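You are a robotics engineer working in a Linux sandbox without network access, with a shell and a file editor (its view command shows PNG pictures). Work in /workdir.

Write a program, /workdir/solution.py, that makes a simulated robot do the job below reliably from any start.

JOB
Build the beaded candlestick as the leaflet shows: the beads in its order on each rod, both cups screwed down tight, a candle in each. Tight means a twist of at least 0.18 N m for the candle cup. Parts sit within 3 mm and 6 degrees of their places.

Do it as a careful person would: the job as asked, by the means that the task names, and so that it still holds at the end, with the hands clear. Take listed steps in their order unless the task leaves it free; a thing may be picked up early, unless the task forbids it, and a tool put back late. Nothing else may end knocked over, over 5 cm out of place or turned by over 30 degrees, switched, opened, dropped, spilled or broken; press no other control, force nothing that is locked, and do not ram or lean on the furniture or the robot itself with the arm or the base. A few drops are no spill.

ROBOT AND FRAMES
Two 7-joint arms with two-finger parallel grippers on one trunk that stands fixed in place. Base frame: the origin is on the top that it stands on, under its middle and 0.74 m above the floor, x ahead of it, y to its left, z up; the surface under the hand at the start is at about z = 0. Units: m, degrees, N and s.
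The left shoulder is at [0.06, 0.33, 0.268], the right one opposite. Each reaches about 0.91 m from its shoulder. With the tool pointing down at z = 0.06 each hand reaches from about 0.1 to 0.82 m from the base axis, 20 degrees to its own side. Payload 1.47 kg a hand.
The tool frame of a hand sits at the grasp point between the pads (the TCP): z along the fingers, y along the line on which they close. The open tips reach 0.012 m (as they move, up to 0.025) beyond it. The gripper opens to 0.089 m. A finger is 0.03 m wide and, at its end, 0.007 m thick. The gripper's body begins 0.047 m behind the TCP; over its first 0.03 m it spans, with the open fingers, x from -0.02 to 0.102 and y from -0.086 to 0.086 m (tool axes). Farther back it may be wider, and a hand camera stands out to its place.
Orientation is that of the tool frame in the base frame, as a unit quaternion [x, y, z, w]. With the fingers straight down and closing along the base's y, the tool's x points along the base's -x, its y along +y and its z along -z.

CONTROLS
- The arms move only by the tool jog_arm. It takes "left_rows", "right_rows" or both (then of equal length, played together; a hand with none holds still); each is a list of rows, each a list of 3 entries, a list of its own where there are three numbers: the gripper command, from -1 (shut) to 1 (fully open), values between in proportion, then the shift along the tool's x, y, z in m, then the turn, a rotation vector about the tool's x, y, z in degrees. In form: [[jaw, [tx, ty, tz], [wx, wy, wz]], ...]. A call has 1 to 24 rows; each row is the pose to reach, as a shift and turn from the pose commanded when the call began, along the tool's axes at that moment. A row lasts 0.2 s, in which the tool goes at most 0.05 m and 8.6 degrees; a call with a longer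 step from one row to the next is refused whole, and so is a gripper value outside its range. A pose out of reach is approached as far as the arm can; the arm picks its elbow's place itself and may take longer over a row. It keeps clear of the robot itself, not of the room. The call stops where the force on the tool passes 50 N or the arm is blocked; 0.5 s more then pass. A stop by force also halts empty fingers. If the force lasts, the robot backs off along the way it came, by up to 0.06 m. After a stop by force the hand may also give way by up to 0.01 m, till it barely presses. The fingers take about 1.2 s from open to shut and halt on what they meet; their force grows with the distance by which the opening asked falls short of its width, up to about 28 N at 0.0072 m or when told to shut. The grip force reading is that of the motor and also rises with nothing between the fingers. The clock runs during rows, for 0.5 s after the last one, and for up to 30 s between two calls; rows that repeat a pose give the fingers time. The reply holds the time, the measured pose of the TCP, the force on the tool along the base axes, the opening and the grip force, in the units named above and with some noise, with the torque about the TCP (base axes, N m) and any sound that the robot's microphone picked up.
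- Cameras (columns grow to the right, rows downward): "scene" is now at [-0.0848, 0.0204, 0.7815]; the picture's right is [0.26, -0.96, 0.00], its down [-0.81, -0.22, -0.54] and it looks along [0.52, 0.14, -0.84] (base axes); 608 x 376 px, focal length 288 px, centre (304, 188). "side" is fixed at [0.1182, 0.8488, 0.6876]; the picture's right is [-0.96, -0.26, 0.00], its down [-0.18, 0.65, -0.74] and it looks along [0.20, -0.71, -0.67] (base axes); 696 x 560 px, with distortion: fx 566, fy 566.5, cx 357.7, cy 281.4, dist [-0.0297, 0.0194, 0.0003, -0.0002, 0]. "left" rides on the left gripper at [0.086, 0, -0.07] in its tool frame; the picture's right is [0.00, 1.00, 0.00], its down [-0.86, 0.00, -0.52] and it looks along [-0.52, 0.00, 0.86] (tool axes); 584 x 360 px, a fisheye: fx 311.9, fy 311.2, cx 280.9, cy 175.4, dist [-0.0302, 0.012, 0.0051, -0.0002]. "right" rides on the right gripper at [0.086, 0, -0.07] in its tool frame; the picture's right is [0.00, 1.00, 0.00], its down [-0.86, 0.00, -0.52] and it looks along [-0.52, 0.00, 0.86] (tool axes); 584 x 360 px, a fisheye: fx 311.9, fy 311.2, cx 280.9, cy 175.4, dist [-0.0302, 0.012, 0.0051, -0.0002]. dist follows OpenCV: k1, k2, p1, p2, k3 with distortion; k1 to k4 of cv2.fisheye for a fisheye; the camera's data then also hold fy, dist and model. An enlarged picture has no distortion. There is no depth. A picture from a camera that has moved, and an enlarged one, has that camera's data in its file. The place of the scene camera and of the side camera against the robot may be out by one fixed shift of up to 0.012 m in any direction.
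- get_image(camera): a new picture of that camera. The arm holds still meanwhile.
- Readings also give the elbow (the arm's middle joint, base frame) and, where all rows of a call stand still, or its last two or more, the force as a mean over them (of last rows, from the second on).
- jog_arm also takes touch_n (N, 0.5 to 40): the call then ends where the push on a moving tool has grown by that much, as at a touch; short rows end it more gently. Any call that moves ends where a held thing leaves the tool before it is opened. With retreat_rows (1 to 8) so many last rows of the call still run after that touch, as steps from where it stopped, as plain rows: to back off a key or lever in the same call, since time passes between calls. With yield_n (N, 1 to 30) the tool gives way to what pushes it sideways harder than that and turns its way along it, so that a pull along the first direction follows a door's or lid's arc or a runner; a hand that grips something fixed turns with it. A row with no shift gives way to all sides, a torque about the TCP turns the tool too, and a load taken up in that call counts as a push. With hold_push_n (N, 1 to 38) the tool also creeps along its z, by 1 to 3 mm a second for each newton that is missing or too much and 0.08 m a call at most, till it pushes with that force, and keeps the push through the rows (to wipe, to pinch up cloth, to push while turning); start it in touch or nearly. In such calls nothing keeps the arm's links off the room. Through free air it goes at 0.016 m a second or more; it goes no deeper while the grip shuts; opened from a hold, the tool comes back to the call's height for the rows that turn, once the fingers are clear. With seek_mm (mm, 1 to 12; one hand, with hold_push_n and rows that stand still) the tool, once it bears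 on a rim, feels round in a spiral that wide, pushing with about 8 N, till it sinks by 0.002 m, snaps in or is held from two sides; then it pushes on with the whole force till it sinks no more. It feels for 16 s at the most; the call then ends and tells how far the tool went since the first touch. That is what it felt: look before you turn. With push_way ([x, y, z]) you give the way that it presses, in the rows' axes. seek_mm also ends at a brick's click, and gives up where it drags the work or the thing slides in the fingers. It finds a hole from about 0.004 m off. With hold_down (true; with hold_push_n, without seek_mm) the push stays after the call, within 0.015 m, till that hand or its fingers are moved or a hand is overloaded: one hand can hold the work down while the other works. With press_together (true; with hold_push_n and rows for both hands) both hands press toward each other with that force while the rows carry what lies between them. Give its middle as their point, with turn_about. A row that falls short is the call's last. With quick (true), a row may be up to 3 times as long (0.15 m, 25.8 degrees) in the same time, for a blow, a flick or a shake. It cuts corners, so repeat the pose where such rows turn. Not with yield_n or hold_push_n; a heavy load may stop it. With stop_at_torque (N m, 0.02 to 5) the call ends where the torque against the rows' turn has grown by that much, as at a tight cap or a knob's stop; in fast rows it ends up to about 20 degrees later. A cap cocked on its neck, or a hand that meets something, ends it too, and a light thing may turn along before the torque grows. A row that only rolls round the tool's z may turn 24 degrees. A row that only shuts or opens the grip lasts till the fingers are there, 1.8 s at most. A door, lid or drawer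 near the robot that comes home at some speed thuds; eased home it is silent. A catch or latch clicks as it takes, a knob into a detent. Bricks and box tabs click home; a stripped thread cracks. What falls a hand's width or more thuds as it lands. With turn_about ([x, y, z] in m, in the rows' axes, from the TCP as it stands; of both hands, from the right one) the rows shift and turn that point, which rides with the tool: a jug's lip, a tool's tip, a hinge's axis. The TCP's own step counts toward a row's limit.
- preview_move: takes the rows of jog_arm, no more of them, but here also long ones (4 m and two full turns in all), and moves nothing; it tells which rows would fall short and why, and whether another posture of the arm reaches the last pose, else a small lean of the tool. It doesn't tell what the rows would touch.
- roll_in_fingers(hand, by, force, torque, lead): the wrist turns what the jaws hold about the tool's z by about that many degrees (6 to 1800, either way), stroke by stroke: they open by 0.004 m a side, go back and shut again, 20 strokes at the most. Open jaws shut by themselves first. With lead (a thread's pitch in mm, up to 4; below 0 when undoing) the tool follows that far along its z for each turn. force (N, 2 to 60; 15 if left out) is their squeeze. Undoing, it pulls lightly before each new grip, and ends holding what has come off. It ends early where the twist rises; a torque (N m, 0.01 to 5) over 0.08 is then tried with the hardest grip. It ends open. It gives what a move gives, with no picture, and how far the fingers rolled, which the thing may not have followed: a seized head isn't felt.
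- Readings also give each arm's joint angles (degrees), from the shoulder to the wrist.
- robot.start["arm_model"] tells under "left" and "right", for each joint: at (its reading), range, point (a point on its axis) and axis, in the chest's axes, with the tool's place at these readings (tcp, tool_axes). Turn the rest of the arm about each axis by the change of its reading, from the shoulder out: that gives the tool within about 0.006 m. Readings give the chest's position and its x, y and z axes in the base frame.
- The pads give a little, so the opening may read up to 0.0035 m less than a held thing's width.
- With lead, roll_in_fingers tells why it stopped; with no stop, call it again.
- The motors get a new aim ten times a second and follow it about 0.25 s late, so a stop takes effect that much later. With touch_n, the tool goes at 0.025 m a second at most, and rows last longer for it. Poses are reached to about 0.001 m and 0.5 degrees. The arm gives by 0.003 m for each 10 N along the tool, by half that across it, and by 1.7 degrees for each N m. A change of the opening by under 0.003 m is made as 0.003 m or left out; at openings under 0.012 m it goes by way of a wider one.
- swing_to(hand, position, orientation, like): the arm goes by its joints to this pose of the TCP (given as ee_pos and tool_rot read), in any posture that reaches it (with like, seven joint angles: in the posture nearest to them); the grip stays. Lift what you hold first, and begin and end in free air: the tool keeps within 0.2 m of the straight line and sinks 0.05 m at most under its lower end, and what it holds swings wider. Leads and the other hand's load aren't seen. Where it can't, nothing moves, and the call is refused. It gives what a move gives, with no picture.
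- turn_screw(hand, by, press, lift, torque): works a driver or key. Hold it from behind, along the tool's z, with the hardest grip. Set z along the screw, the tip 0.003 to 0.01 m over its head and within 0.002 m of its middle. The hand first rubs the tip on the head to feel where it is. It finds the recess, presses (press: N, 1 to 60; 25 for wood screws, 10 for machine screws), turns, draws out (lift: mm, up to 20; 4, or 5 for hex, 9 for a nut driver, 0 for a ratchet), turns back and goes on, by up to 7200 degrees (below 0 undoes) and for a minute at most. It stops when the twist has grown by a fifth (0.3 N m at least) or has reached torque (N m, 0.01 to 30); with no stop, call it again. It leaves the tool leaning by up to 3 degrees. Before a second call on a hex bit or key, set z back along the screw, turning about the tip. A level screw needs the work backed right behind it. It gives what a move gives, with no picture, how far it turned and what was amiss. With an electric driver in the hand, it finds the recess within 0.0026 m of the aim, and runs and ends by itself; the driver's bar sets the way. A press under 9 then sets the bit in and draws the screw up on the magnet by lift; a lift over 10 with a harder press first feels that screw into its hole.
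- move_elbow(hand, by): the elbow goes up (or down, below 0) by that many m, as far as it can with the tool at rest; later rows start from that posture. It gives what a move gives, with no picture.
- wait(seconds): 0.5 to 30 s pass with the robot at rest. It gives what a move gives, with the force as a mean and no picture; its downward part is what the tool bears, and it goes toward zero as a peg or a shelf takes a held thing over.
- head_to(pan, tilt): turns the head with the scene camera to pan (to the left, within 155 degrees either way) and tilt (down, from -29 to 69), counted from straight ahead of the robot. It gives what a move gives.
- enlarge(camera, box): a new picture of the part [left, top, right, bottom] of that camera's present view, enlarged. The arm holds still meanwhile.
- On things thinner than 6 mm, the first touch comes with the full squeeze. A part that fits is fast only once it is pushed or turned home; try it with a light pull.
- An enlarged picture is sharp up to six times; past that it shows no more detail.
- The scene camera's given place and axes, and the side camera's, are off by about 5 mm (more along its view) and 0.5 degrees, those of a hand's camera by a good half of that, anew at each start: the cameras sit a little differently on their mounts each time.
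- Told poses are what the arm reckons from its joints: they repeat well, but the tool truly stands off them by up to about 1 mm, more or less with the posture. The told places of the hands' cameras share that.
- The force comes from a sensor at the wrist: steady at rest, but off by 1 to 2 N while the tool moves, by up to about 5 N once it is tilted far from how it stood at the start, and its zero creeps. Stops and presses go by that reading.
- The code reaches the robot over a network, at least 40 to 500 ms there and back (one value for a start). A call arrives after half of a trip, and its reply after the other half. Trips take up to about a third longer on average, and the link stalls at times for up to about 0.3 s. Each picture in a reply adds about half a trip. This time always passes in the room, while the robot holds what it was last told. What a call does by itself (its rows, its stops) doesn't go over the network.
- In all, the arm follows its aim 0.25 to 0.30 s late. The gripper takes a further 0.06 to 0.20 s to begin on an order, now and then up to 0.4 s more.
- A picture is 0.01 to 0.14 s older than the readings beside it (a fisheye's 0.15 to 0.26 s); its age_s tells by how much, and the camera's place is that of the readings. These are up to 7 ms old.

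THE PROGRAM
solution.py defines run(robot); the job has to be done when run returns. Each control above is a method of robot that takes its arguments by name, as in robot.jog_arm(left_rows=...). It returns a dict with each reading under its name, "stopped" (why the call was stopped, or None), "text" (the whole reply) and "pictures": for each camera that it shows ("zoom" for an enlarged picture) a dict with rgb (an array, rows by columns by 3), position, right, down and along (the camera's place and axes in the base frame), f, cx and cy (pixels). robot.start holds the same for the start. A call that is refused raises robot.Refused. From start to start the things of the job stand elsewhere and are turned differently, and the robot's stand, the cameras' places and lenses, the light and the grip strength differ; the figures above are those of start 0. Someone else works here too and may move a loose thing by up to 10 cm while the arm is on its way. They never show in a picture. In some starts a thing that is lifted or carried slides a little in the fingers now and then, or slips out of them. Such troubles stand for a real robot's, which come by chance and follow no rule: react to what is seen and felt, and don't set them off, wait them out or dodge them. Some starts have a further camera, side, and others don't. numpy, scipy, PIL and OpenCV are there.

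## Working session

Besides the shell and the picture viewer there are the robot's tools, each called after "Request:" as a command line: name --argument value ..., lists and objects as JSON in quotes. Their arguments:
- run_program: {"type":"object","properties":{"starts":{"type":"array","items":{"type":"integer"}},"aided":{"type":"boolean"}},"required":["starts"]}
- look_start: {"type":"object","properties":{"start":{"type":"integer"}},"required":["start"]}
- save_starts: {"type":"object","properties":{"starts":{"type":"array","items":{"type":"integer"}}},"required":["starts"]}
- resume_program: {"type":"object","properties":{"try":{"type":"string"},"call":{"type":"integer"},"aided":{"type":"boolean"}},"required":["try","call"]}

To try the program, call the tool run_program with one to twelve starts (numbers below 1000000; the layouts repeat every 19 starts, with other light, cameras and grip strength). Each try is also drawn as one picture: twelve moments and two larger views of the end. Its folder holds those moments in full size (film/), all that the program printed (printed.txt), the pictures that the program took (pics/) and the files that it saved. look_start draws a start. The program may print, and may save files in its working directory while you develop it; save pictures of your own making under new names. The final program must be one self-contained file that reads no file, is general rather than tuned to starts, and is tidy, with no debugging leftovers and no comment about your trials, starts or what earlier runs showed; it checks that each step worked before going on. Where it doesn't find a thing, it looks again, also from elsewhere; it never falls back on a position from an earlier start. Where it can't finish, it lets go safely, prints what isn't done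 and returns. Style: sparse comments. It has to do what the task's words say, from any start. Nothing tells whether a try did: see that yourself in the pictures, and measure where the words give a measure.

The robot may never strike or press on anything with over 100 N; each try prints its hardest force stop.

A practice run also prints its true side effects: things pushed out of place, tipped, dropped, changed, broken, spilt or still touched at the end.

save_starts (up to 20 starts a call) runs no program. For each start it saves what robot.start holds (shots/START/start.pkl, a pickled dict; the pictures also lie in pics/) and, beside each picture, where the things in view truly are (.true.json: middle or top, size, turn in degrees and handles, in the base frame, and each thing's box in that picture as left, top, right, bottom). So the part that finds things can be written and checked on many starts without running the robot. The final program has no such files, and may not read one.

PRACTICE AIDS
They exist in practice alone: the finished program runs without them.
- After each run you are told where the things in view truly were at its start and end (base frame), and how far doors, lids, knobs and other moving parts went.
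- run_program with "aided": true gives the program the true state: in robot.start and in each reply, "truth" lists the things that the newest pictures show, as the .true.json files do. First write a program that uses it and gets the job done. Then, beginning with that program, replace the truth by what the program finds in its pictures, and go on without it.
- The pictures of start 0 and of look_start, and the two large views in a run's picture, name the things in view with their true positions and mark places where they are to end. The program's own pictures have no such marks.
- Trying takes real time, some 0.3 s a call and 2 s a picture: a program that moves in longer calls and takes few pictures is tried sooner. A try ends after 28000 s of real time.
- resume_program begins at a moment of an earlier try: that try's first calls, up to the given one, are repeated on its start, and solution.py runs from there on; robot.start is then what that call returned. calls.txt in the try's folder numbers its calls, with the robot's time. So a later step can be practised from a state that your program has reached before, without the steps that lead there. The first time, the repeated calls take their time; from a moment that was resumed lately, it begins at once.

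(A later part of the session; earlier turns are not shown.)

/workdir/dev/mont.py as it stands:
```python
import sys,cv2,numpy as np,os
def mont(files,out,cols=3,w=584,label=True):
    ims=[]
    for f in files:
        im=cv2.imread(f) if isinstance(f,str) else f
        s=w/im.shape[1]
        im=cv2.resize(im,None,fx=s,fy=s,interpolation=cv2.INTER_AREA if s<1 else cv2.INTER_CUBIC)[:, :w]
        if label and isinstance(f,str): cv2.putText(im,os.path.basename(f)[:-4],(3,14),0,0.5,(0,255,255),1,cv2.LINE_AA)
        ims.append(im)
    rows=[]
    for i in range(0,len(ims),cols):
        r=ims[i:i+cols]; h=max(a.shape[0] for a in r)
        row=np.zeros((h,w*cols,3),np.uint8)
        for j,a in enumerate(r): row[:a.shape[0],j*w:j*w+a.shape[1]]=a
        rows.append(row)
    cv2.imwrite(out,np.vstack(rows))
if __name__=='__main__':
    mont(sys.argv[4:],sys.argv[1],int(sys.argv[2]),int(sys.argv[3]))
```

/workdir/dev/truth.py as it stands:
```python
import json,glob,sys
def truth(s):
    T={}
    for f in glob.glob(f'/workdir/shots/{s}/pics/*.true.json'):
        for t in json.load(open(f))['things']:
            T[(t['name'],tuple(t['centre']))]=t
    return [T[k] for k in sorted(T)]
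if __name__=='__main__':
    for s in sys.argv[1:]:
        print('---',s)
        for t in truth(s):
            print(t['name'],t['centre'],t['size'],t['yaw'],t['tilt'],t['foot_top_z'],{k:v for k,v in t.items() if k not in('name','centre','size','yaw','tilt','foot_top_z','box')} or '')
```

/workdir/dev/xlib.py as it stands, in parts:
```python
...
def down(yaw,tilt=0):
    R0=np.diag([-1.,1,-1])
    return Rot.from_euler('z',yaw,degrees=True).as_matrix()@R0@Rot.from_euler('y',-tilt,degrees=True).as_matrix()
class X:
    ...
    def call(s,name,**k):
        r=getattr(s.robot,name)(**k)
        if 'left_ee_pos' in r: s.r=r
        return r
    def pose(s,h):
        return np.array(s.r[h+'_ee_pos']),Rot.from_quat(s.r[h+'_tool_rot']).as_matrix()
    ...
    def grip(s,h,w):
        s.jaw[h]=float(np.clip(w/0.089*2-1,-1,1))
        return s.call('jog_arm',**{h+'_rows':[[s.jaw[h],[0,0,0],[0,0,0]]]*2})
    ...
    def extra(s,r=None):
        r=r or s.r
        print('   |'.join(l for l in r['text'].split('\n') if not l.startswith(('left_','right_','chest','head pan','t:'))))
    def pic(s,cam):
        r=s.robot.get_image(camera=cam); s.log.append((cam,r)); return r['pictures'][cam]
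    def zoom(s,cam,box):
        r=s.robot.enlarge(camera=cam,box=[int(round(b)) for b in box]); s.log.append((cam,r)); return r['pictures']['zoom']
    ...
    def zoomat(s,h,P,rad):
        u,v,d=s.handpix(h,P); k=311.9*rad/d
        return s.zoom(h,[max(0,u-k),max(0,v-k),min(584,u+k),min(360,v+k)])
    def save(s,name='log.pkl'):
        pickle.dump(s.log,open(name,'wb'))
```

View /workdir/view/a.png

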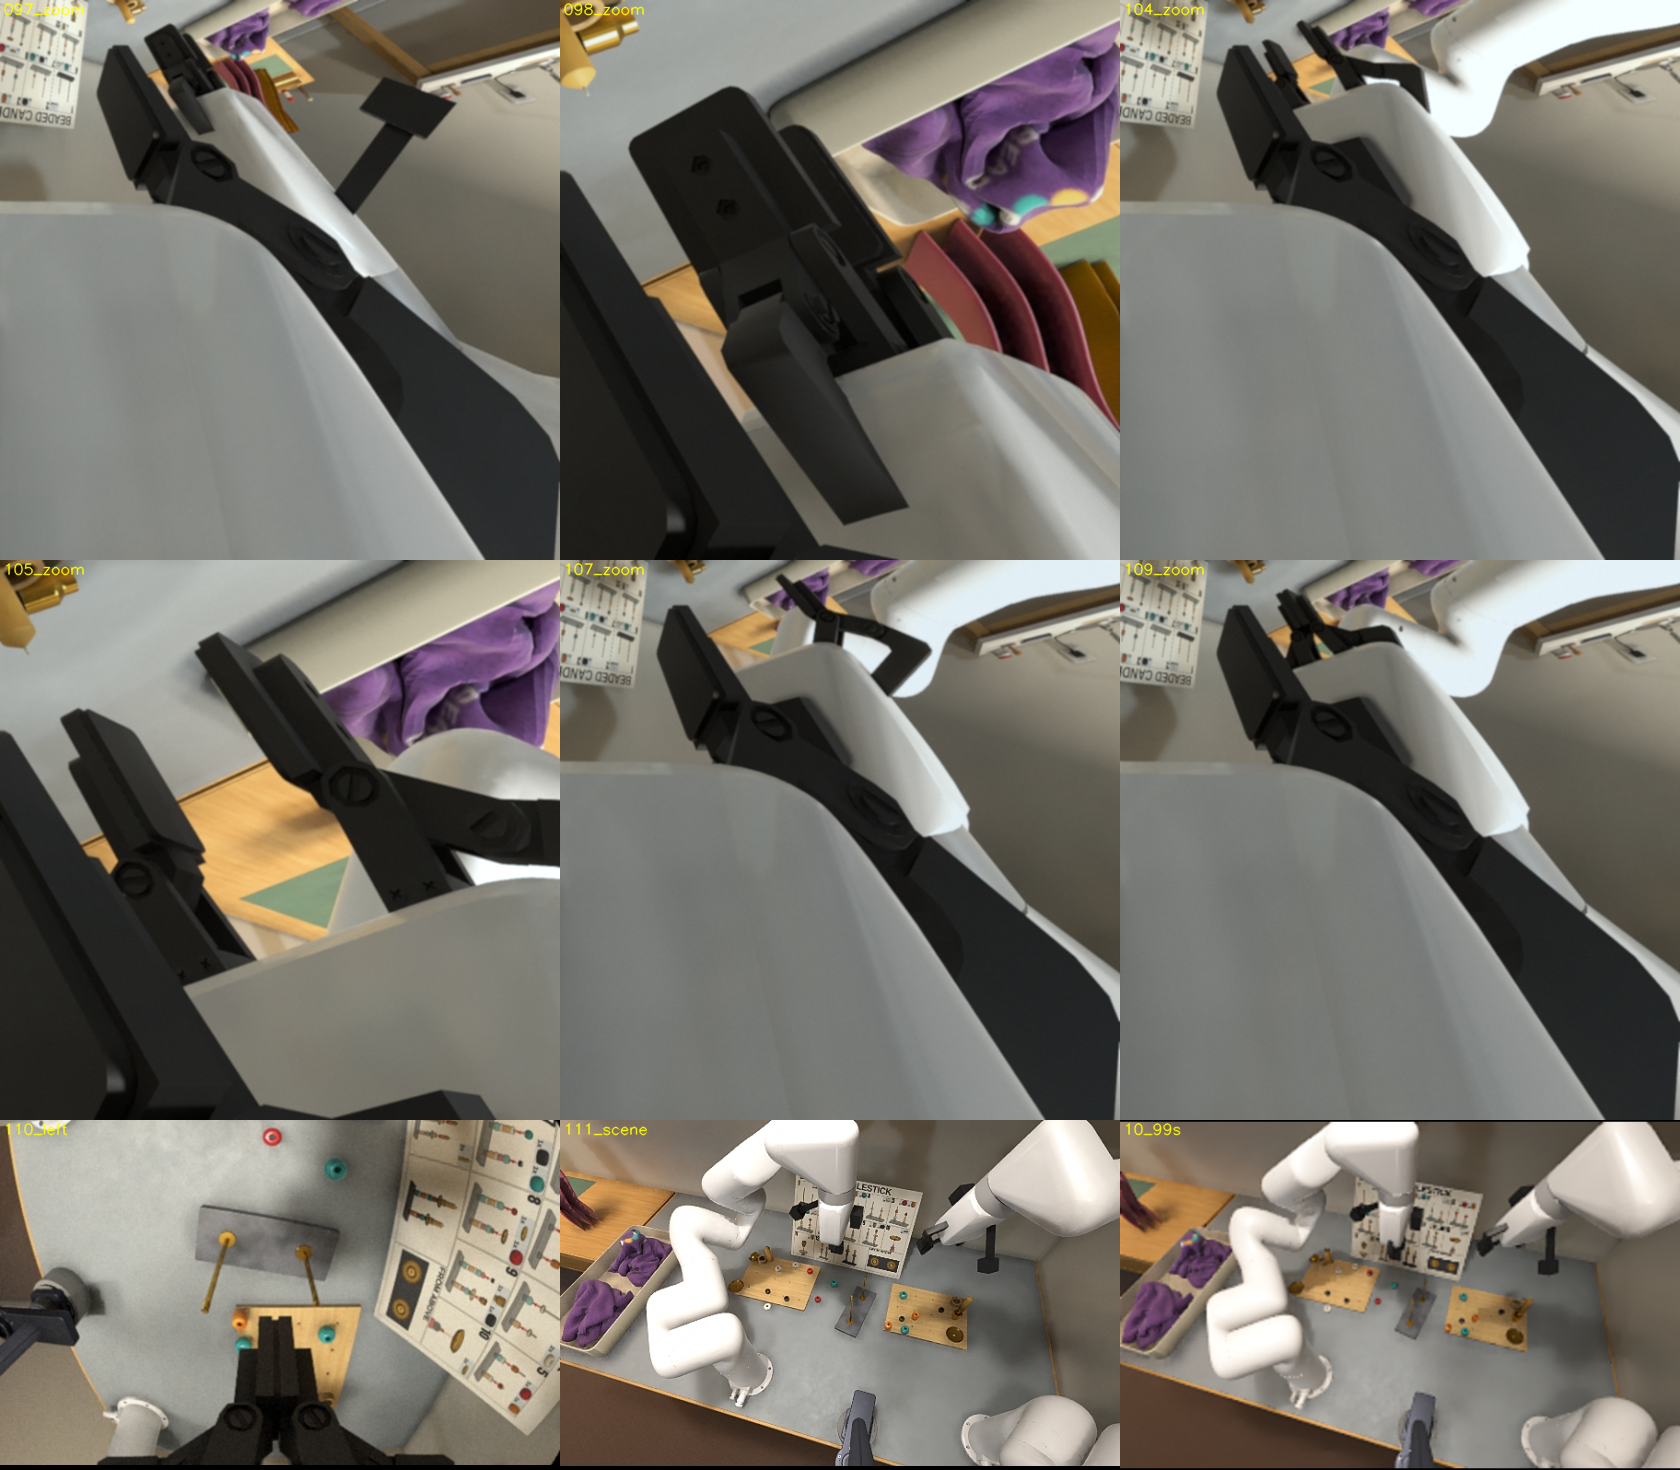

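```bash
cd /workdir
cat > dev/geo.py <<'E'
import numpy as np, cv2, json
from scipy.spatial.transform import Rotation as Rot
class Cam:
    def __init__(s,d):
        s.p=np.array(d['position'],float); s.R=np.array([d['right'],d['down'],d['along']],float)
        s.f=d['f']; s.fy=d.get('fy',d['f']); s.cx=d['cx']; s.cy=d['cy']; s.model=d.get('model'); s.dist=d.get('dist'); s.rgb=d.get('rgb')
    def proj(s,P):
        c=(np.asarray(P,float)-s.p)@s.R.T
        if s.model=='fisheye':
            r=np.hypot(c[...,0],c[...,1])+1e-12; t=np.arctan2(r,c[...,2]); k=s.dist
            m=t*(1+k[0]*t**2+k[1]*t**4+k[2]*t**6+k[3]*t**8)/r
        else:
            z=np.where(c[...,2]>1e-3,c[...,2],1e-6); m=1/z
            if s.model=='radial':
                r2=np.minimum((c[...,0]**2+c[...,1]**2)*m*m,2); m=m*(1+s.dist[0]*r2+s.dist[1]*r2*r2)
        return np.stack([s.cx+s.f*c[...,0]*m,s.cy+s.fy*c[...,1]*m],-1)
def load(f):
    d=json.load(open(f[:-4]+'.json')); d['rgb']=cv2.imread(f)[...,::-1].copy(); return Cam(d)
def ortho(cam,x0,x1,y0,y1,res,z=0):
    X,Y=np.meshgrid(np.arange(x1,x0,-res),np.arange(y1,y0,-res),indexing='ij')
    uv=cam.proj(np.stack([X,Y,0*X+z],-1)).astype(np.float32)
    return cv2.remap(cam.rgb,uv[...,0],uv[...,1],cv2.INTER_LINEAR)
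def frames(m,q):
    T=np.eye(4); out=[]
    for i in range(7):
        R=Rot.from_rotvec(np.array(m['axis'][i])*np.radians(q[i]-m['at'][i])).as_matrix(); p=np.array(m['point'][i])
        A=np.eye(4); A[:3,:3]=R; A[:3,3]=p-R@p; T=T@A; out.append(T)
    return out
E
python3 - <<'E'
import sys,pickle; sys.path.insert(0,'dev')
from geo import *
from mont import mont
np.set_printoptions(precision=4,suppress=True)
d=pickle.load(open('shots/0/start.pkl','rb'))
for h in('left','right'):
    m=d['arm_model'][h]
    F=frames(m,[0]*7)
    for i in range(7): print(h,i,F[i][:3,:3]@m['point'][i]+F[i][:3,3],F[i][:3,:3]@m['axis'][i])
    print(F[6][:3,:3]@m['tcp']+F[6][:3,3],(F[6][:3,:3]@np.array(m['tool_axes']).T).T.ravel())
m=d['arm_model']['right'];F=frames(m,[55.7, -33.6, -14.9, 130.0, -3.0, 63.5, -173.4])
print([ (F[i][:3,:3]@m['point'][i]+F[i][:3,3]+[0,0,.268]) for i in (3,4)],F[3][:3,:3]@m['axis'][3])
ims=[]
for s in range(19):
    c=load(f'shots/{s}/pics/000_scene.png')
    o=ortho(c,-0.2,0.9,-0.8,0.9,0.004)[...,::-1].copy()
    for y in(-0.5,-0.6,0.7): cv2.line(o,(int((0.9-y)/0.004),0),(int((0.9-y)/0.004),300),(0,0,255),1)
    for x in(0.6,0.7): cv2.line(o,(0,int((0.9-x)/0.004)),(500,int((0.9-x)/0.004)),(0,0,255),1)
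    cv2.putText(o,str(s),(3,14),0,0.5,(0,255,255),1)
    ims.append(o)
mont(ims,'view/a.png',4,425)
E
```

```text
left 0 [0.06 0.33 0.  ] [ 0.  0. -1.]
left 1 [0.06 0.33 0.  ] [ 0.0001  1.     -0.    ]
left 2 [0.0601 0.33   0.293 ] [-0.0001 -0.     -1.    ]
left 3 [0.1125 0.33   0.293 ] [ 0.0001  1.     -0.    ]
left 4 [0.035  0.33   0.6355] [-0.0001 -0.0001 -1.    ]
left 5 [0.035  0.33   0.6355] [ 0.0001  1.     -0.0001]
left 6 [-0.041   0.3301  0.7325] [-0.0001 -0.0001 -1.    ]
[-0.041   0.3301  0.8823] [-1.      0.0001  0.0001 -0.0001 -1.      0.0001  0.0001  0.0001  1.    ]
right 0 [ 0.06 -0.33  0.  ] [0. 0. 1.]
right 1 [ 0.06 -0.33  0.  ] [ 0.  1. -0.]
right 2 [ 0.06  -0.33   0.293] [-0. -0.  1.]
right 3 [ 0.1126 -0.33    0.293 ] [ 0.0002  1.     -0.    ]
right 4 [ 0.035  -0.33    0.6355] [-0.  0.  1.]
right 5 [ 0.035  -0.33    0.6355] [ 0.0002  1.     -0.    ]
right 6 [-0.0409 -0.33    0.7324] [-0.0001  0.      1.    ]
[-0.041  -0.33    0.8822] [-1.      0.0003 -0.0001 -0.0003 -1.      0.     -0.0001  0.      1.    ]
[array([ 0.0036, -0.4366,  0.5402]), array([ 0.2617, -0.2008,  0.5732])] [-0.6775  0.7216  0.1423]
```

View /workdir/view/a.png

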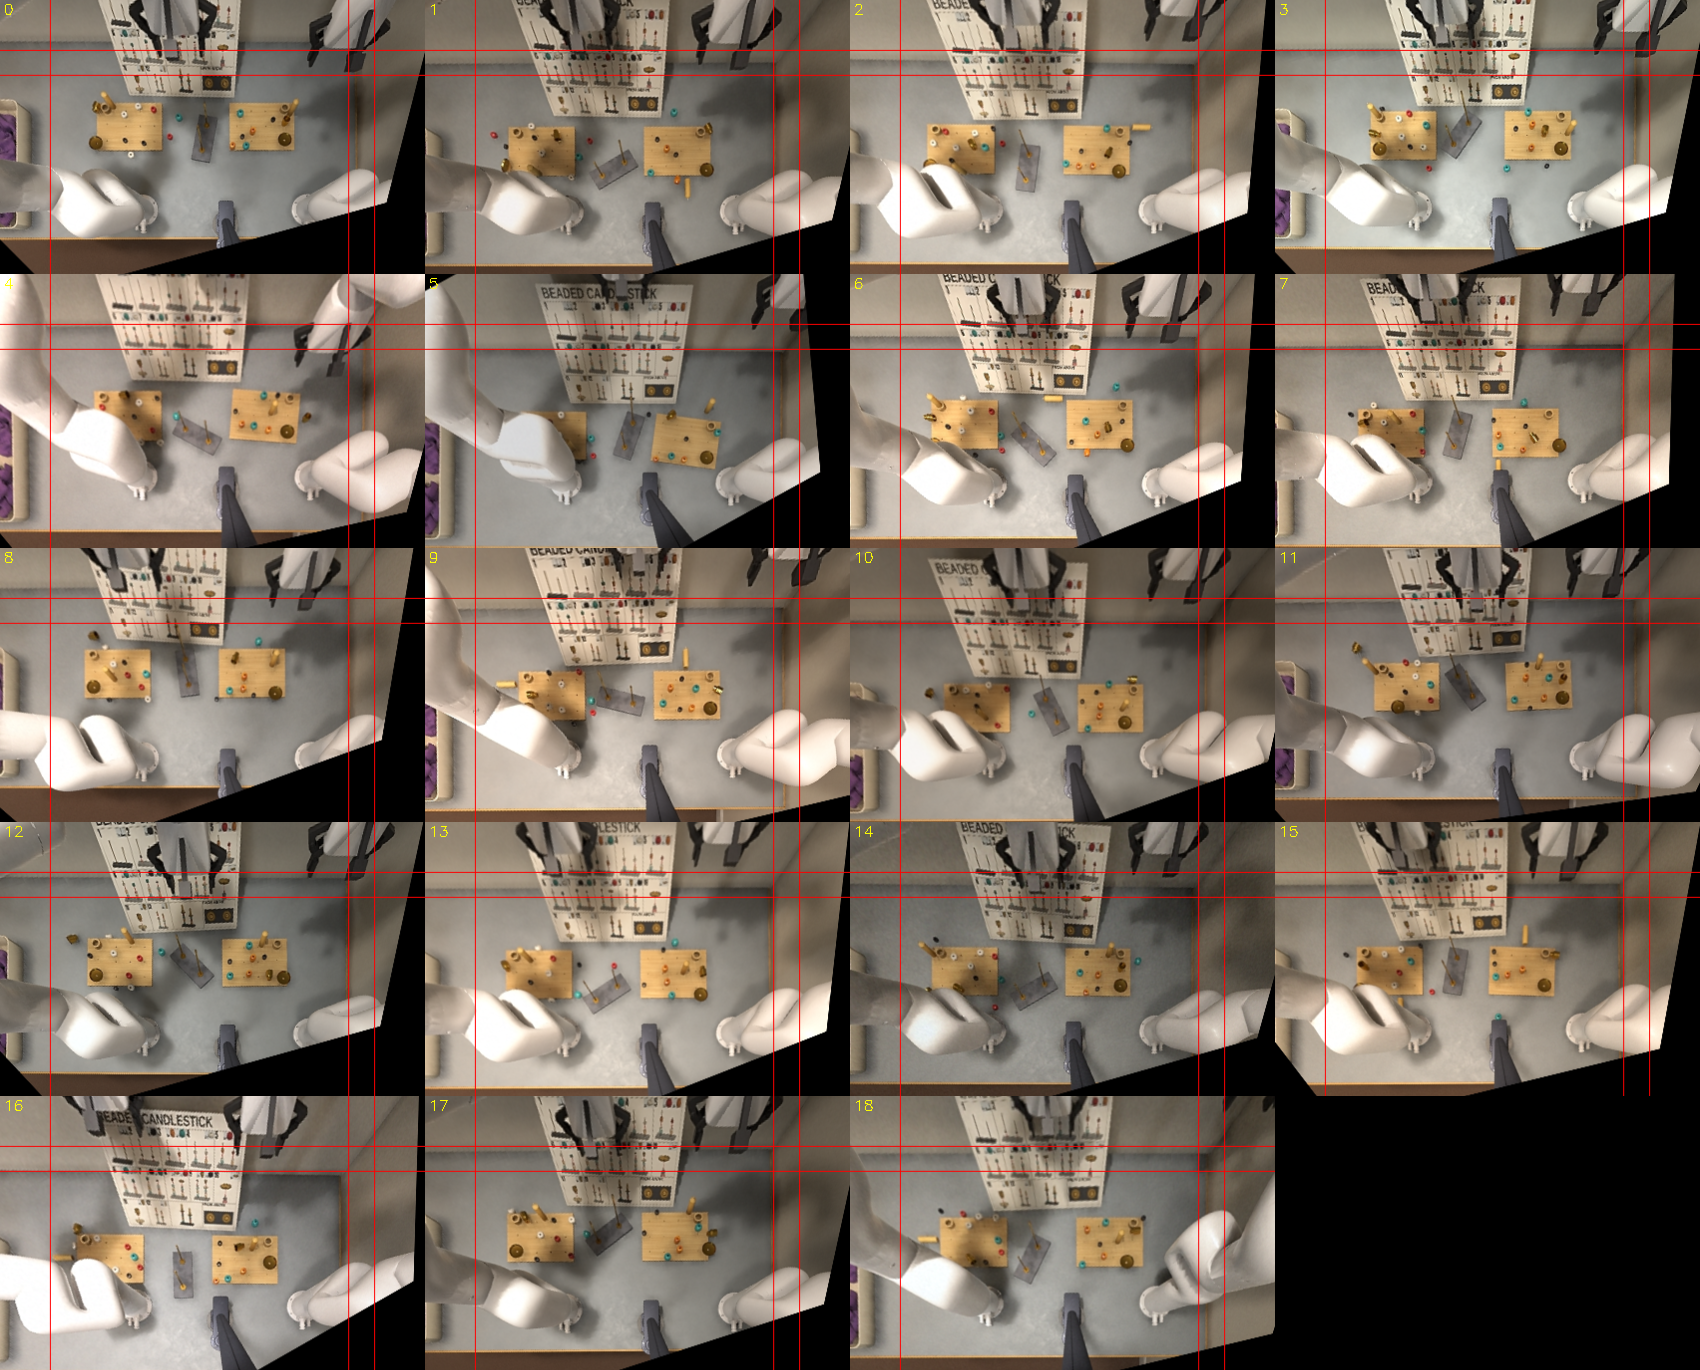

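```bash
cd /workdir; mkdir -p src; cat > src/10_kin.py <<'E'
# ---------------------------------------------------------------- arm geometry

SHOULDER = {"left": np.array([0.06, 0.33, 0.268]), "right": np.array([0.06, -0.33, 0.268])}
JOINT_SIGN = {"left": np.array([-1, 1, -1, 1, -1, 1, -1]), "right": np.ones(7)}
JOINT_LOW = np.radians([-175, -116, -175, -3, -175, -95, -175])
JOINT_HIGH = np.radians([175, 118, 175, 181, 175, 178, 175])
UPPER_ARM = np.array([0.0525, 0, 0.293])
FOREARM = np.array([-0.0775, 0, 0.3425])
WRIST = np.array([-0.076, 0, 0.247])
HALF_TURN = np.diag([-1.0, -1.0, 1.0])
UP = np.array([0.0, 0.0, 1.0])


def unit(v):
    v = np.asarray(v, float)
    return v / np.maximum(np.linalg.norm(v, axis=-1, keepdims=True), 1e-12)


def about(axis, angle):
    c, s = np.cos(angle), np.sin(angle)
    i, j = (axis + 1) % 3, (axis + 2) % 3
    R = np.zeros(np.shape(angle) + (3, 3))
    R[..., axis, axis] = 1
    R[..., i, i], R[..., j, j], R[..., j, i], R[..., i, j] = c, c, s, -s
    return R


def tool_down(yaw, tilt=0.0):
    """Fingers down, the camera looking toward yaw; a tilt above zero lowers the camera."""
    return about(2, np.radians(yaw)) @ np.diag([-1.0, 1.0, -1.0]) @ about(1, -np.radians(tilt))


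def link_frames(hand, q):
    """Origins and axes of links 1 to 6 and of the tool, for postures q (n by 7, radians)."""
    q = np.atleast_2d(q) * JOINT_SIGN[hand]
    R = [about(2, q[:, 0])]
    for k in range(1, 7):
        R.append(R[-1] @ about(1 if k % 2 else 2, q[:, k]))
    shoulder = np.broadcast_to(SHOULDER[hand], (len(q), 3))
    elbow = shoulder + R[2] @ UPPER_ARM
    wrist = elbow + R[3] @ FOREARM
    R[6] = R[6] @ HALF_TURN
    return [shoulder, shoulder, elbow, elbow, wrist, wrist, wrist + R[5] @ WRIST], R


def postures(hand, p, R, step=4.0):
    """All postures that reach a tool pose, sampled along the last joint."""
    q7 = np.tile(np.radians(np.arange(-174, 174.1, step)), 2)
    side = np.repeat([1, -1], len(q7) // 2)
    R6 = R @ HALF_TURN @ about(2, -q7)
    d = p - R6 @ WRIST - SHOULDER[hand]
    a, b = np.linalg.norm(UPPER_ARM), np.linalg.norm(FOREARM)
    bend = ((d * d).sum(1) - a * a - b * b) / (2 * a * b)
    q4 = math.atan2(UPPER_ARM[0], UPPER_ARM[2]) - math.atan2(FOREARM[0], FOREARM[2]) + np.arccos(np.clip(bend, -1, 1))
    fold = about(1, q4)
    w = unit(UPPER_ARM + fold @ FOREARM)
    along = (fold[:, :, 2] * w).sum(1)
    e = fold[:, :, 2] - along[:, None] * w
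    d, y6 = unit(d), R6[:, :, 1]
    y_along = (y6 * d).sum(1)
    e1 = y6 - y_along[:, None] * d
    c = -along * y_along / np.maximum(np.linalg.norm(e, axis=1) * np.linalg.norm(e1, axis=1), 1e-9)
    valid = (np.abs(bend) < 1) & (np.abs(c) < 1)
    c, e, e1 = np.clip(c, -1, 1), unit(e), unit(e1)
    f = c[:, None] * e1 + (side * np.sqrt(1 - c * c))[:, None] * np.cross(d, e1)
    R3 = np.stack([d, f, np.cross(d, f)], 2) @ np.stack([w, e, np.cross(w, e)], 1)
    M = (R3 @ fold).transpose(0, 2, 1) @ R6
    q5, q6 = np.arctan2(-M[:, 0, 1], M[:, 1, 1]), np.arctan2(-M[:, 2, 0], M[:, 2, 2])
    found = []
    for s in (1, -1):
        q1 = np.arctan2(s * R3[:, 1, 2], s * R3[:, 0, 2])
        q3 = np.arctan2(s * R3[:, 2, 1], -s * R3[:, 2, 0])
        q2 = s * np.arccos(np.clip(R3[:, 2, 2], -1, 1))
        found.append(np.stack([q1, q2, q3, q4, q5, q6, q7], 1)[valid])
    q = np.concatenate(found) * JOINT_SIGN[hand]
    return q[((q > JOINT_LOW) & (q < JOINT_HIGH)).all(1)]
E
cat > src/00_head.py <<'E'
import math

import cv2
import numpy as np
from scipy.spatial.transform import Rotation

E
cat > dev/t.py <<'E'
import sys,pickle; sys.path.insert(0,'dev')
from geo import *
from mont import mont
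exec(open('src/00_head.py').read()); exec(open('src/10_kin.py').read())
np.set_printoptions(precision=4,suppress=True)
SPH=[ # link, x,y,z,r
(0,0,0,-0.07,0.052),(0,0,-0.02,0,0.058),
(1,0,0.06,0,0.055),(1,0,0.05,0.07,0.055),(1,0,0.01,0.14,0.052),
(2,-0.045,0,-0.08,0.052),(2,0,0.01,0,0.052),
(3,0,-0.05,0,0.052),(3,-0.05,-0.03,0.06,0.052),(3,-0.0775,0,0.13,0.048),
(4,0,0,-0.15,0.048),(4,0,-0.03,-0.08,0.048),(4,0,-0.045,0,0.048),
(5,0,0.0,0,0.045),(5,-0.076,0,0.0,0.045),(5,-0.076,0,0.055,0.043),
]
ims=[]
for s,cn in ((0,'side'),(3,'side'),(7,'side'),(12,'side'),(4,'scene'),(18,'scene')):
    d=pickle.load(open(f'shots/{s}/start.pkl','rb'))
    c=Cam(d['pictures'][cn]); im=c.rgb[...,::-1].copy()
    for h in('left','right'):
        q=np.radians(d[h+'_joint angles']); O,R=link_frames(h,q)
        Q=postures(h,O[6][0],R[6][0],1.0); 
        print(O[6][0]-d[h+'_ee_pos'],len(Q),np.degrees(np.abs(Q-q).max(1).min()),np.abs(link_frames(h,Q)[0][6]-O[6]).max())
        for k,x,y,z,r in SPH:
            P=O[k][0]+R[k][0]@[x,y,z]; dep=(P-c.p)@c.R[2]
            if dep<0.1: continue
            u=c.proj(P); cv2.circle(im,tuple(int(a) for a in u),int(c.f*r/dep),[(0,0,255),(0,200,0),(255,0,0),(0,160,255),(255,0,255),(200,200,0)][k],1,cv2.LINE_AA)
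    ims.append(im)
mont(ims,'view/a.png',3,600)
E
python3 dev/t.py
```

```text
[-0.0003 -0.0001 -0.0006] 411 1.5118152047238282 8.881784197001252e-16
[-0.0002 -0.     -0.0004] 573 0.7133737329953689 9.992007221626409e-16
[0.     0.0002 0.    ] 410 2.4452149005512034 4.996003610813204e-16
[ 0.0002 -0.0004 -0.0005] 599 2.5444437451708134e-14 5.551115123125783e-16
[ 0.0001  0.0002 -0.0002] 481 0.9077575272764891 3.885780586188048e-16
[-0.     -0.0004 -0.0005] 420 0.4076175413494503 5.551115123125783e-16
[-0.0002 -0.0006 -0.0005] 419 0.42196179915702026 5.551115123125783e-16
[-0.      0.0001  0.0003] 513 0.29174134986009487 6.106226635438361e-16
[-0.0002 -0.0004 -0.0002] 256 0.6660655624177164 6.661338147750939e-16
[ 0.0004 -0.0002  0.0003] 569 9.54166404439055e-15 4.440892098500626e-16
[ 0.0001 -0.      0.0001] 371 3.995571818588543e-13 3.3861802251067274e-15
[0.0002 0.0004 0.0003] 397 0.8019547956813033 7.771561172376096e-16
```

View /workdir/view/a.png

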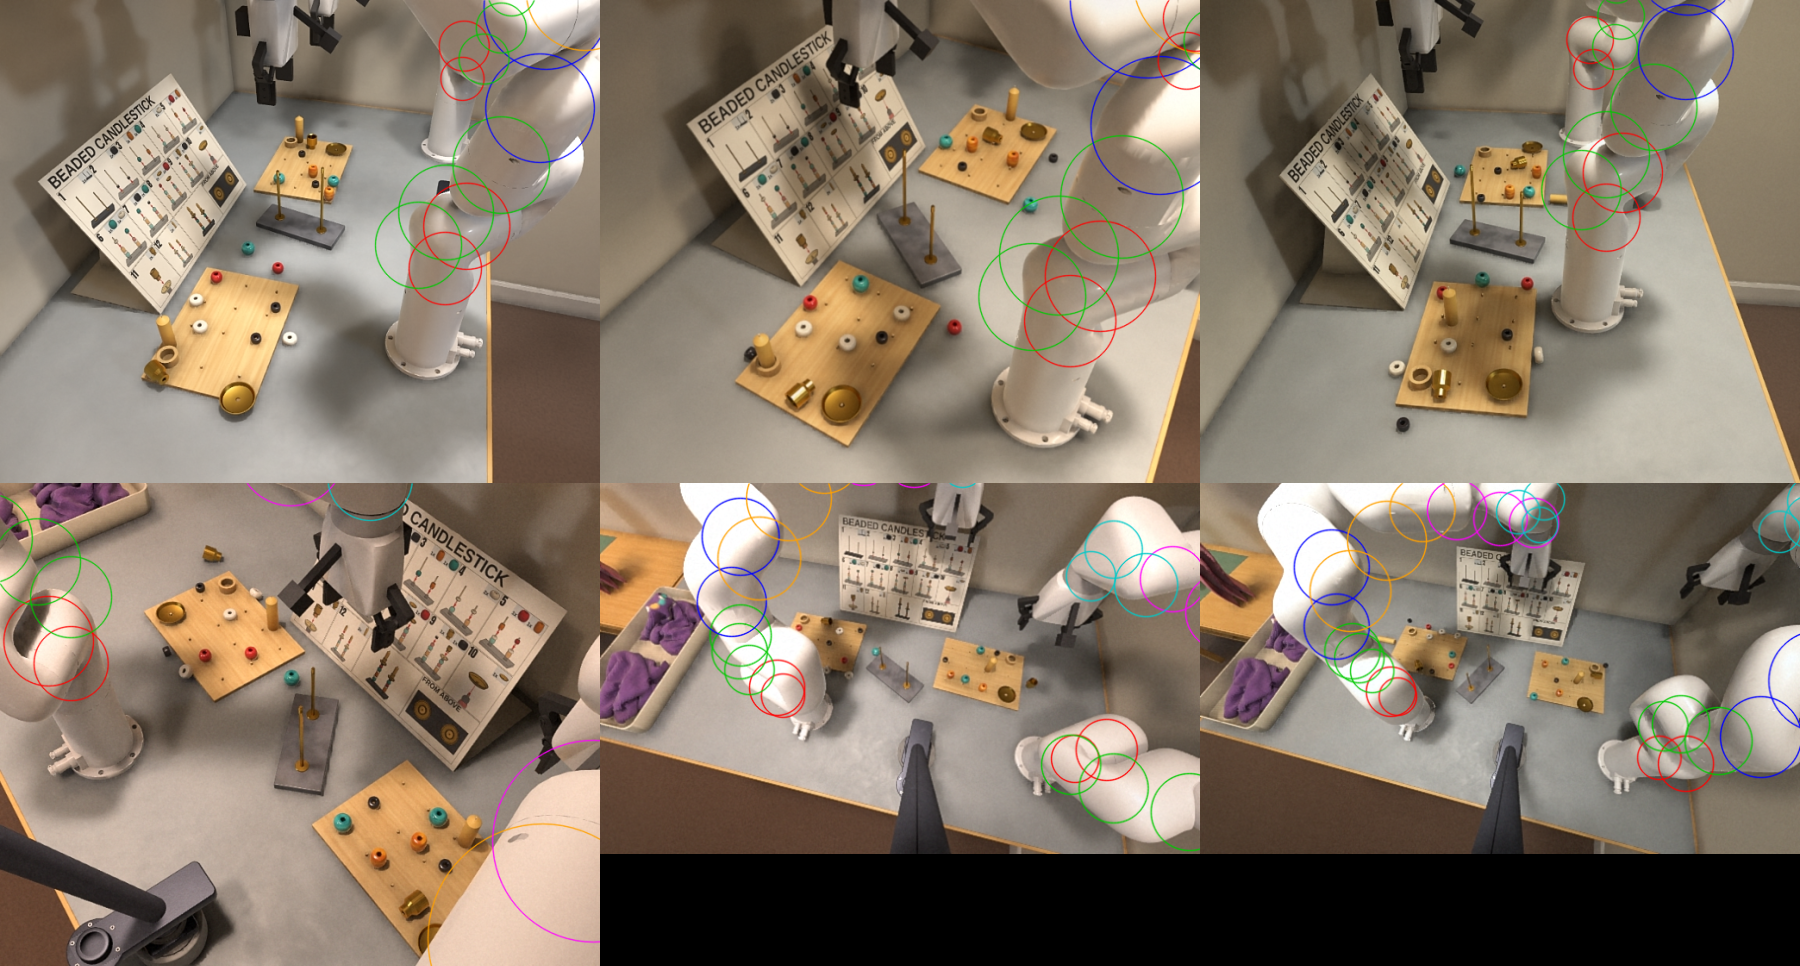

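```bash
cd /workdir; cat > dev/e.py <<'E'
def swing(x,h,p,R,q=None):
    p=np.array(p,float)
    if q is None:
        Q=postures(h,p,R,2.0); O,Rs=link_frames(h,Q); cur=np.radians(x.r[h+'_joint angles'])
        c=np.abs(Q-cur).sum(1)*0.1-3*O[2][:,2]+ (h=='right')*20*np.maximum(0,-0.37-O[2][:,1])+np.maximum(0,np.abs(Q[:,6])-2.7)*5
        q=np.degrees(Q[c.argmin()])
    t=x.r['t']
    try:
        r=x.call('swing_to',hand=h,position=p.tolist(),orientation=Rot.from_matrix(R).as_quat().tolist(),like=[float(a) for a in q])
        print(h,'want',np.round(q,1),'got',r[h+'_joint angles'],'err',np.round((x.pose(h)[0]-p)*1000,1),'dt %.1f'%(r['t']-t)); x.extra()
    except x.robot.Refused as e: print('refused',np.round(q,1),e)
def swingq(x,h,q):
    O,R=link_frames(h,np.radians(q)); swing(x,h,O[6][0],R[6][0],q)
def run(robot):
    x=X(robot)
    swingq(x,'left',[0,-20,0,120,0,80,-90])
    x.call('head_to',pan=65,tilt=40); x.pic('scene')
    swingq(x,'left',[0,-20,0,120,0,80,90])
    swing(x,'right',[0.3,-0.12,0.42],down(-90,-100))
    x.zoom('right',[60,0,520,360]); x.pic('scene')
    swingq(x,'left',[0,-20,0,120,0,80,0])
    x.zoom('right',[60,0,520,360]); x.pic('scene'); x.pic('side')
    p=x.pose('left')[0]
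    swing(x,'right',[p[0],-0.05,0.30],down(-90,-110))
    x.grip('left',0.03)
    x.zoomat('right',p+[0,0,0.06],0.13)
    swingq(x,'left',[0,-20,0,120,0,80,90])
    x.zoomat('right',p+[0,0,0.06],0.13)
    x.zoomat('right',p+[0,0,0.01],0.05)
    x.grip('left',0.089)
    x.zoomat('right',p+[0,0,0.06],0.13)
    swing(x,'right',[0.3,-0.2,0.35],down(0))
    swingq(x,'right',[0,-20,0,120,0,80,-90])
    x.call('head_to',pan=-65,tilt=40); x.pic('scene')
    swing(x,'left',[0.3,0.12,0.42],down(90,-100))
    x.zoom('left',[60,0,520,360])
    swing(x,'left',[0.25,0.1,0.35],down(40,-100))
    x.zoom('left',[60,0,520,360])
    swing(x,'left',[0.3,0.2,0.3],down(0))
    x.call('head_to',pan=0,tilt=25); x.pic('scene')
    swingq(x,'left',[-60,-20,0,120,0,80,-90]); x.pic('side')
    x.call('head_to',pan=100,tilt=35); x.pic('scene')
    x.save()
E
cat src/00_head.py src/10_kin.py dev/xlib.py dev/e.py > solution.py
```

```text
(no output)
```

Request:
run_program --starts '[0]'

```text
start 0: the program ran to its end; ended at 46 s after 34 calls; force stops 0; side effects: none; picture: runs/006_start0/film.png
truly, at the start (base frame, m): candlestick base middle [0.345, 0.081, 0.086], turned -11.0 degrees; spacer bead middle [0.335, 0.394, 0.015], turned -90.0 degrees; round bead middle [0.31, -0.084, 0.021], turned 176.0 degrees; disc bead middle [0.282, 0.374, 0.006], turned -123.0 degrees; barrel bead middle [0.308, -0.03, 0.023], turned -108.0 degrees; disc bead middle [0.47, 0.341, 0.015], turned 117.0 degrees; round bead middle [0.438, -0.062, 0.021], turned 83.0 degrees; small bead middle [0.455, 0.28, 0.019], turned -90.0 degrees; spacer bead middle [0.418, -0.193, 0.015], turned -84.0 degrees; drip dish middle [0.324, 0.508, 0.014], turned -54.0 degrees; beeswax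 candle middle [0.471, 0.442, 0.047], turned -79.0 degrees; spacer bead middle [0.324, 0.32, 0.015], turned 2.0 degrees; barrel bead middle [0.367, -0.11, 0.023], turned 93.0 degrees; disc bead middle [0.437, 0.396, 0.015], turned 20.0 degrees; small bead middle [0.352, 0.218, 0.01], turned 21.0 degrees; round bead middle [0.428, 0.182, 0.012], turned 80.0 degrees
truly, at the end (base frame, m): candlestick base middle [0.345, 0.081, 0.086], turned -11.0 degrees; spacer bead middle [0.335, 0.394, 0.015], turned -90.0 degrees; round bead middle [0.31, -0.084, 0.021], turned 176.0 degrees; disc bead middle [0.282, 0.374, 0.006], turned -123.0 degrees; barrel bead middle [0.308, -0.03, 0.023], turned -108.0 degrees; disc bead middle [0.47, 0.341, 0.015], turned 117.0 degrees; round bead middle [0.438, -0.062, 0.021], turned 83.0 degrees; small bead middle [0.455, 0.28, 0.019], turned -90.0 degrees; spacer bead middle [0.418, -0.193, 0.015], turned -84.0 degrees; drip dish middle [0.324, 0.508, 0.014], turned -54.0 degrees; beeswax candle middle [0.471, 0.442, 0.047], turned -79.0 degrees; spacer bead middle [0.324, 0.32, 0.015], turned 2.0 degrees; barrel bead middle [0.367, -0.11, 0.023], turned 93.0 degrees; disc bead middle [0.437, 0.396, 0.015], turned 20.0 degrees; small bead middle [0.352, 0.218, 0.01], turned 21.0 degrees; round bead middle [0.428, 0.182, 0.012], turned 80.0 degrees
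left want [  0 -20   0 120   0  80 -90] got [1.0, -19.8, -0.8, 119.8, -0.3, 80.2, -89.6] err [0.2 0.2 0.5] dt 1.9

left want [  0 -20   0 120   0  80  90] got [-2.1, -20.0, 1.8, 120.1, 0.4, 80.0, 89.4] err [-0.5  0.2 -0.5] dt 4.4

right want [ -35.1  -44.2   17.1  162.7   98.   120.4 -118. ] got [-31.7, -43.3, 14.6, 162.5, 97.0, 118.1, -118.4] err [ 0.5 -0.3 -0.2] dt 2.9

left want [  0 -20   0 120   0  80   0] got [2.1, -20.0, -1.8, 120.0, -0.6, 80.0, 0.6] err [-0.1  0.  -0. ] dt 2.7

right want [ -24.2   13.4   29.3  140.1  100.1   99.9 -152. ] got [-22.4, 13.6, 27.5, 140.0, 100.4, 100.5, -152.1] err [-0.1  0.4 -0.2] dt 2.2

left want [  0 -20   0 120   0  80  90] got [-2.1, -19.9, 1.9, 120.0, 0.4, 80.0, 89.6] err [-0.1 -0.3 -0.5] dt 2.6

right want [  19.7  -40.     5.7  131.     3.6   89.  -156. ] got [21.8, -39.8, 4.3, 130.9, 2.8, 89.0, -154.9] err [-0.2 -0.1  0. ] dt 2.8

right want [  0 -20   0 120   0  80 -90] got [-0.3, -19.9, 0.3, 119.9, -0.1, 80.0, -90.0] err [ 0.6 -0.3  0.3] dt 2.1

left want [ -35.1  -44.2   17.1  162.7   98.   120.4 -118. ] got [-31.6, -43.5, 14.5, 162.6, 97.0, 118.1, -118.1] err [-0.4 -0.1  0.3] dt 5.0

left want [  13.4    1.9   -8.5  134.2   61.4  127.7 -142. ] got [9.3, 2.0, -4.2, 134.1, 61.3, 127.5, -142.0] err [ 0.5 -0.2 -0.1] dt 1.8

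left want [  23.9  -41.3    3.3  140.     2.2   81.2 -154. ] got [23.9, -41.4, 3.3, 140.2, 2.1, 81.0, -154.0] err [ 0.1  0.1 -0.1] dt 2.0

left want [-60 -20   0 120   0  80 -90] got [-62.2, -19.8, 1.8, 119.8, 0.6, 80.2, -90.5] err [-0.4  0.4  0.3] dt 2.7
```

```bash
cd /workdir; d=$(ls -d runs/*|tail -1); cut -c1-300 $d/printed.txt | head -14; ls $d/pics | grep png | tr '\n' ' '
```

```text
left want [  0 -20   0 120   0  80 -90] got [1.0, -19.8, -0.8, 119.8, -0.3, 80.2, -89.6] err [0.2 0.2 0.5] dt 1.9

left want [  0 -20   0 120   0  80  90] got [-2.1, -20.0, 1.8, 120.1, 0.4, 80.0, 89.4] err [-0.5  0.2 -0.5] dt 4.4

right want [ -35.1  -44.2   17.1  162.7   98.   120.4 -118. ] got [-31.7, -43.3, 14.6, 162.5, 97.0, 118.1, -118.4] err [ 0.5 -0.3 -0.2] dt 2.9

left want [  0 -20   0 120   0  80   0] got [2.1, -20.0, -1.8, 120.0, -0.6, 80.0, 0.6] err [-0.1  0.  -0. ] dt 2.7

right want [ -24.2   13.4   29.3  140.1  100.1   99.9 -152. ] got [-22.4, 13.6, 27.5, 140.0, 100.4, 100.5, -152.1] err [-0.1  0.4 -0.2] dt 2.2

left want [  0 -20   0 120   0  80  90] got [-2.1, -19.9, 1.9, 120.0, 0.4, 80.0, 89.6] err [-0.1 -0.3 -0.5] dt 2.6

right want [  19.7  -40.     5.7  131.     3.6   89.  -156. ] got [21.8, -39.8, 4.3, 130.9, 2.8, 89.0, -154.9] err [-0.2 -0.1  0. ] dt 2.8

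000_left.png 000_right.png 000_scene.png 000_side.png 003_scene.png 007_zoom.png 008_scene.png 010_zoom.png 011_scene.png 012_side.png 015_zoom.png 018_zoom.png 019_zoom.png 021_zoom.png 026_scene.png 028_zoom.png 031_zoom.png 034_scene.png 036_side.png 038_scene.png 
```

```bash
cd /workdir; cat > dev/t.py <<'E'
import sys,pickle; sys.path.insert(0,'dev')
from geo import *
from mont import mont
exec(open('src/00_head.py').read()); exec(open('src/10_kin.py').read())
np.set_printoptions(precision=4,suppress=True)
L=pickle.load(open('runs/006_start0/log.pkl','rb'))
ims=[]
def grid(im,c,o,a,b,ra,rb,st):
    for i in np.arange(ra[0],ra[1]+1e-6,st):
        for j in np.arange(rb[0],rb[1]+1e-6,st):
            u=c.proj(o+a*i+b*j); cv2.circle(im,tuple(int(v) for v in u),2 if abs(i)<1e-6 or abs(j)<1e-6 else 1,(0,0,255) if abs(i)<1e-6 or abs(j)<1e-6 else (0,200,0),-1)
for k in (6,7,8,9):
    cn,r=L[k]; c=Cam(r['pictures']['zoom']); im=c.rgb[...,::-1].copy()
    p=np.array(r['left_ee_pos']); R=Rotation.from_quat(r['left_tool_rot']).as_matrix()
    grid(im,c,p,R[:,0 if k==6 else 1],R[:,2],(-0.1,0.12),(-0.24,0.03),0.01)
    ims.append(im)
mont(ims,'view/a.png',2,800)
ims=[]
for k in (0,1,3,4,5,10,11,12,13):
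    cn,r=L[k]; c=Cam(list(r['pictures'].values())[0]); im=c.rgb[...,::-1].copy()
    for h in('left','right'):
        O,R=link_frames(h,np.radians(r[h+'_joint angles']))
        for i,(o,M) in enumerate(zip(O,R)):
            if i in(1,3,5,6):
                for ax,col in((1,(0,200,0)),):
                    for t in (-0.1,-0.05,0,0.05,0.1):
                        P=o[0]+M[0][:,ax]*t
                        if (P-c.p)@c.R[2]>0.05: cv2.circle(im,tuple(int(v) for v in c.proj(P)),3,(0,0,255) if t>0 else (255,0,0) if t<0 else (0,200,0),-1)
    ims.append(im)
mont(ims,'view/b.png',3,584)
E
python3 dev/t.py
```

```text
Traceback (most recent call last):
  File "/workdir/dev/t.py", line 14, in <module>
    p=np.array(r['left_ee_pos']); R=Rotation.from_quat(r['left_tool_rot']).as_matrix()
               ~^^^^^^^^^^^^^^^
KeyError: 'left_ee_pos'
```

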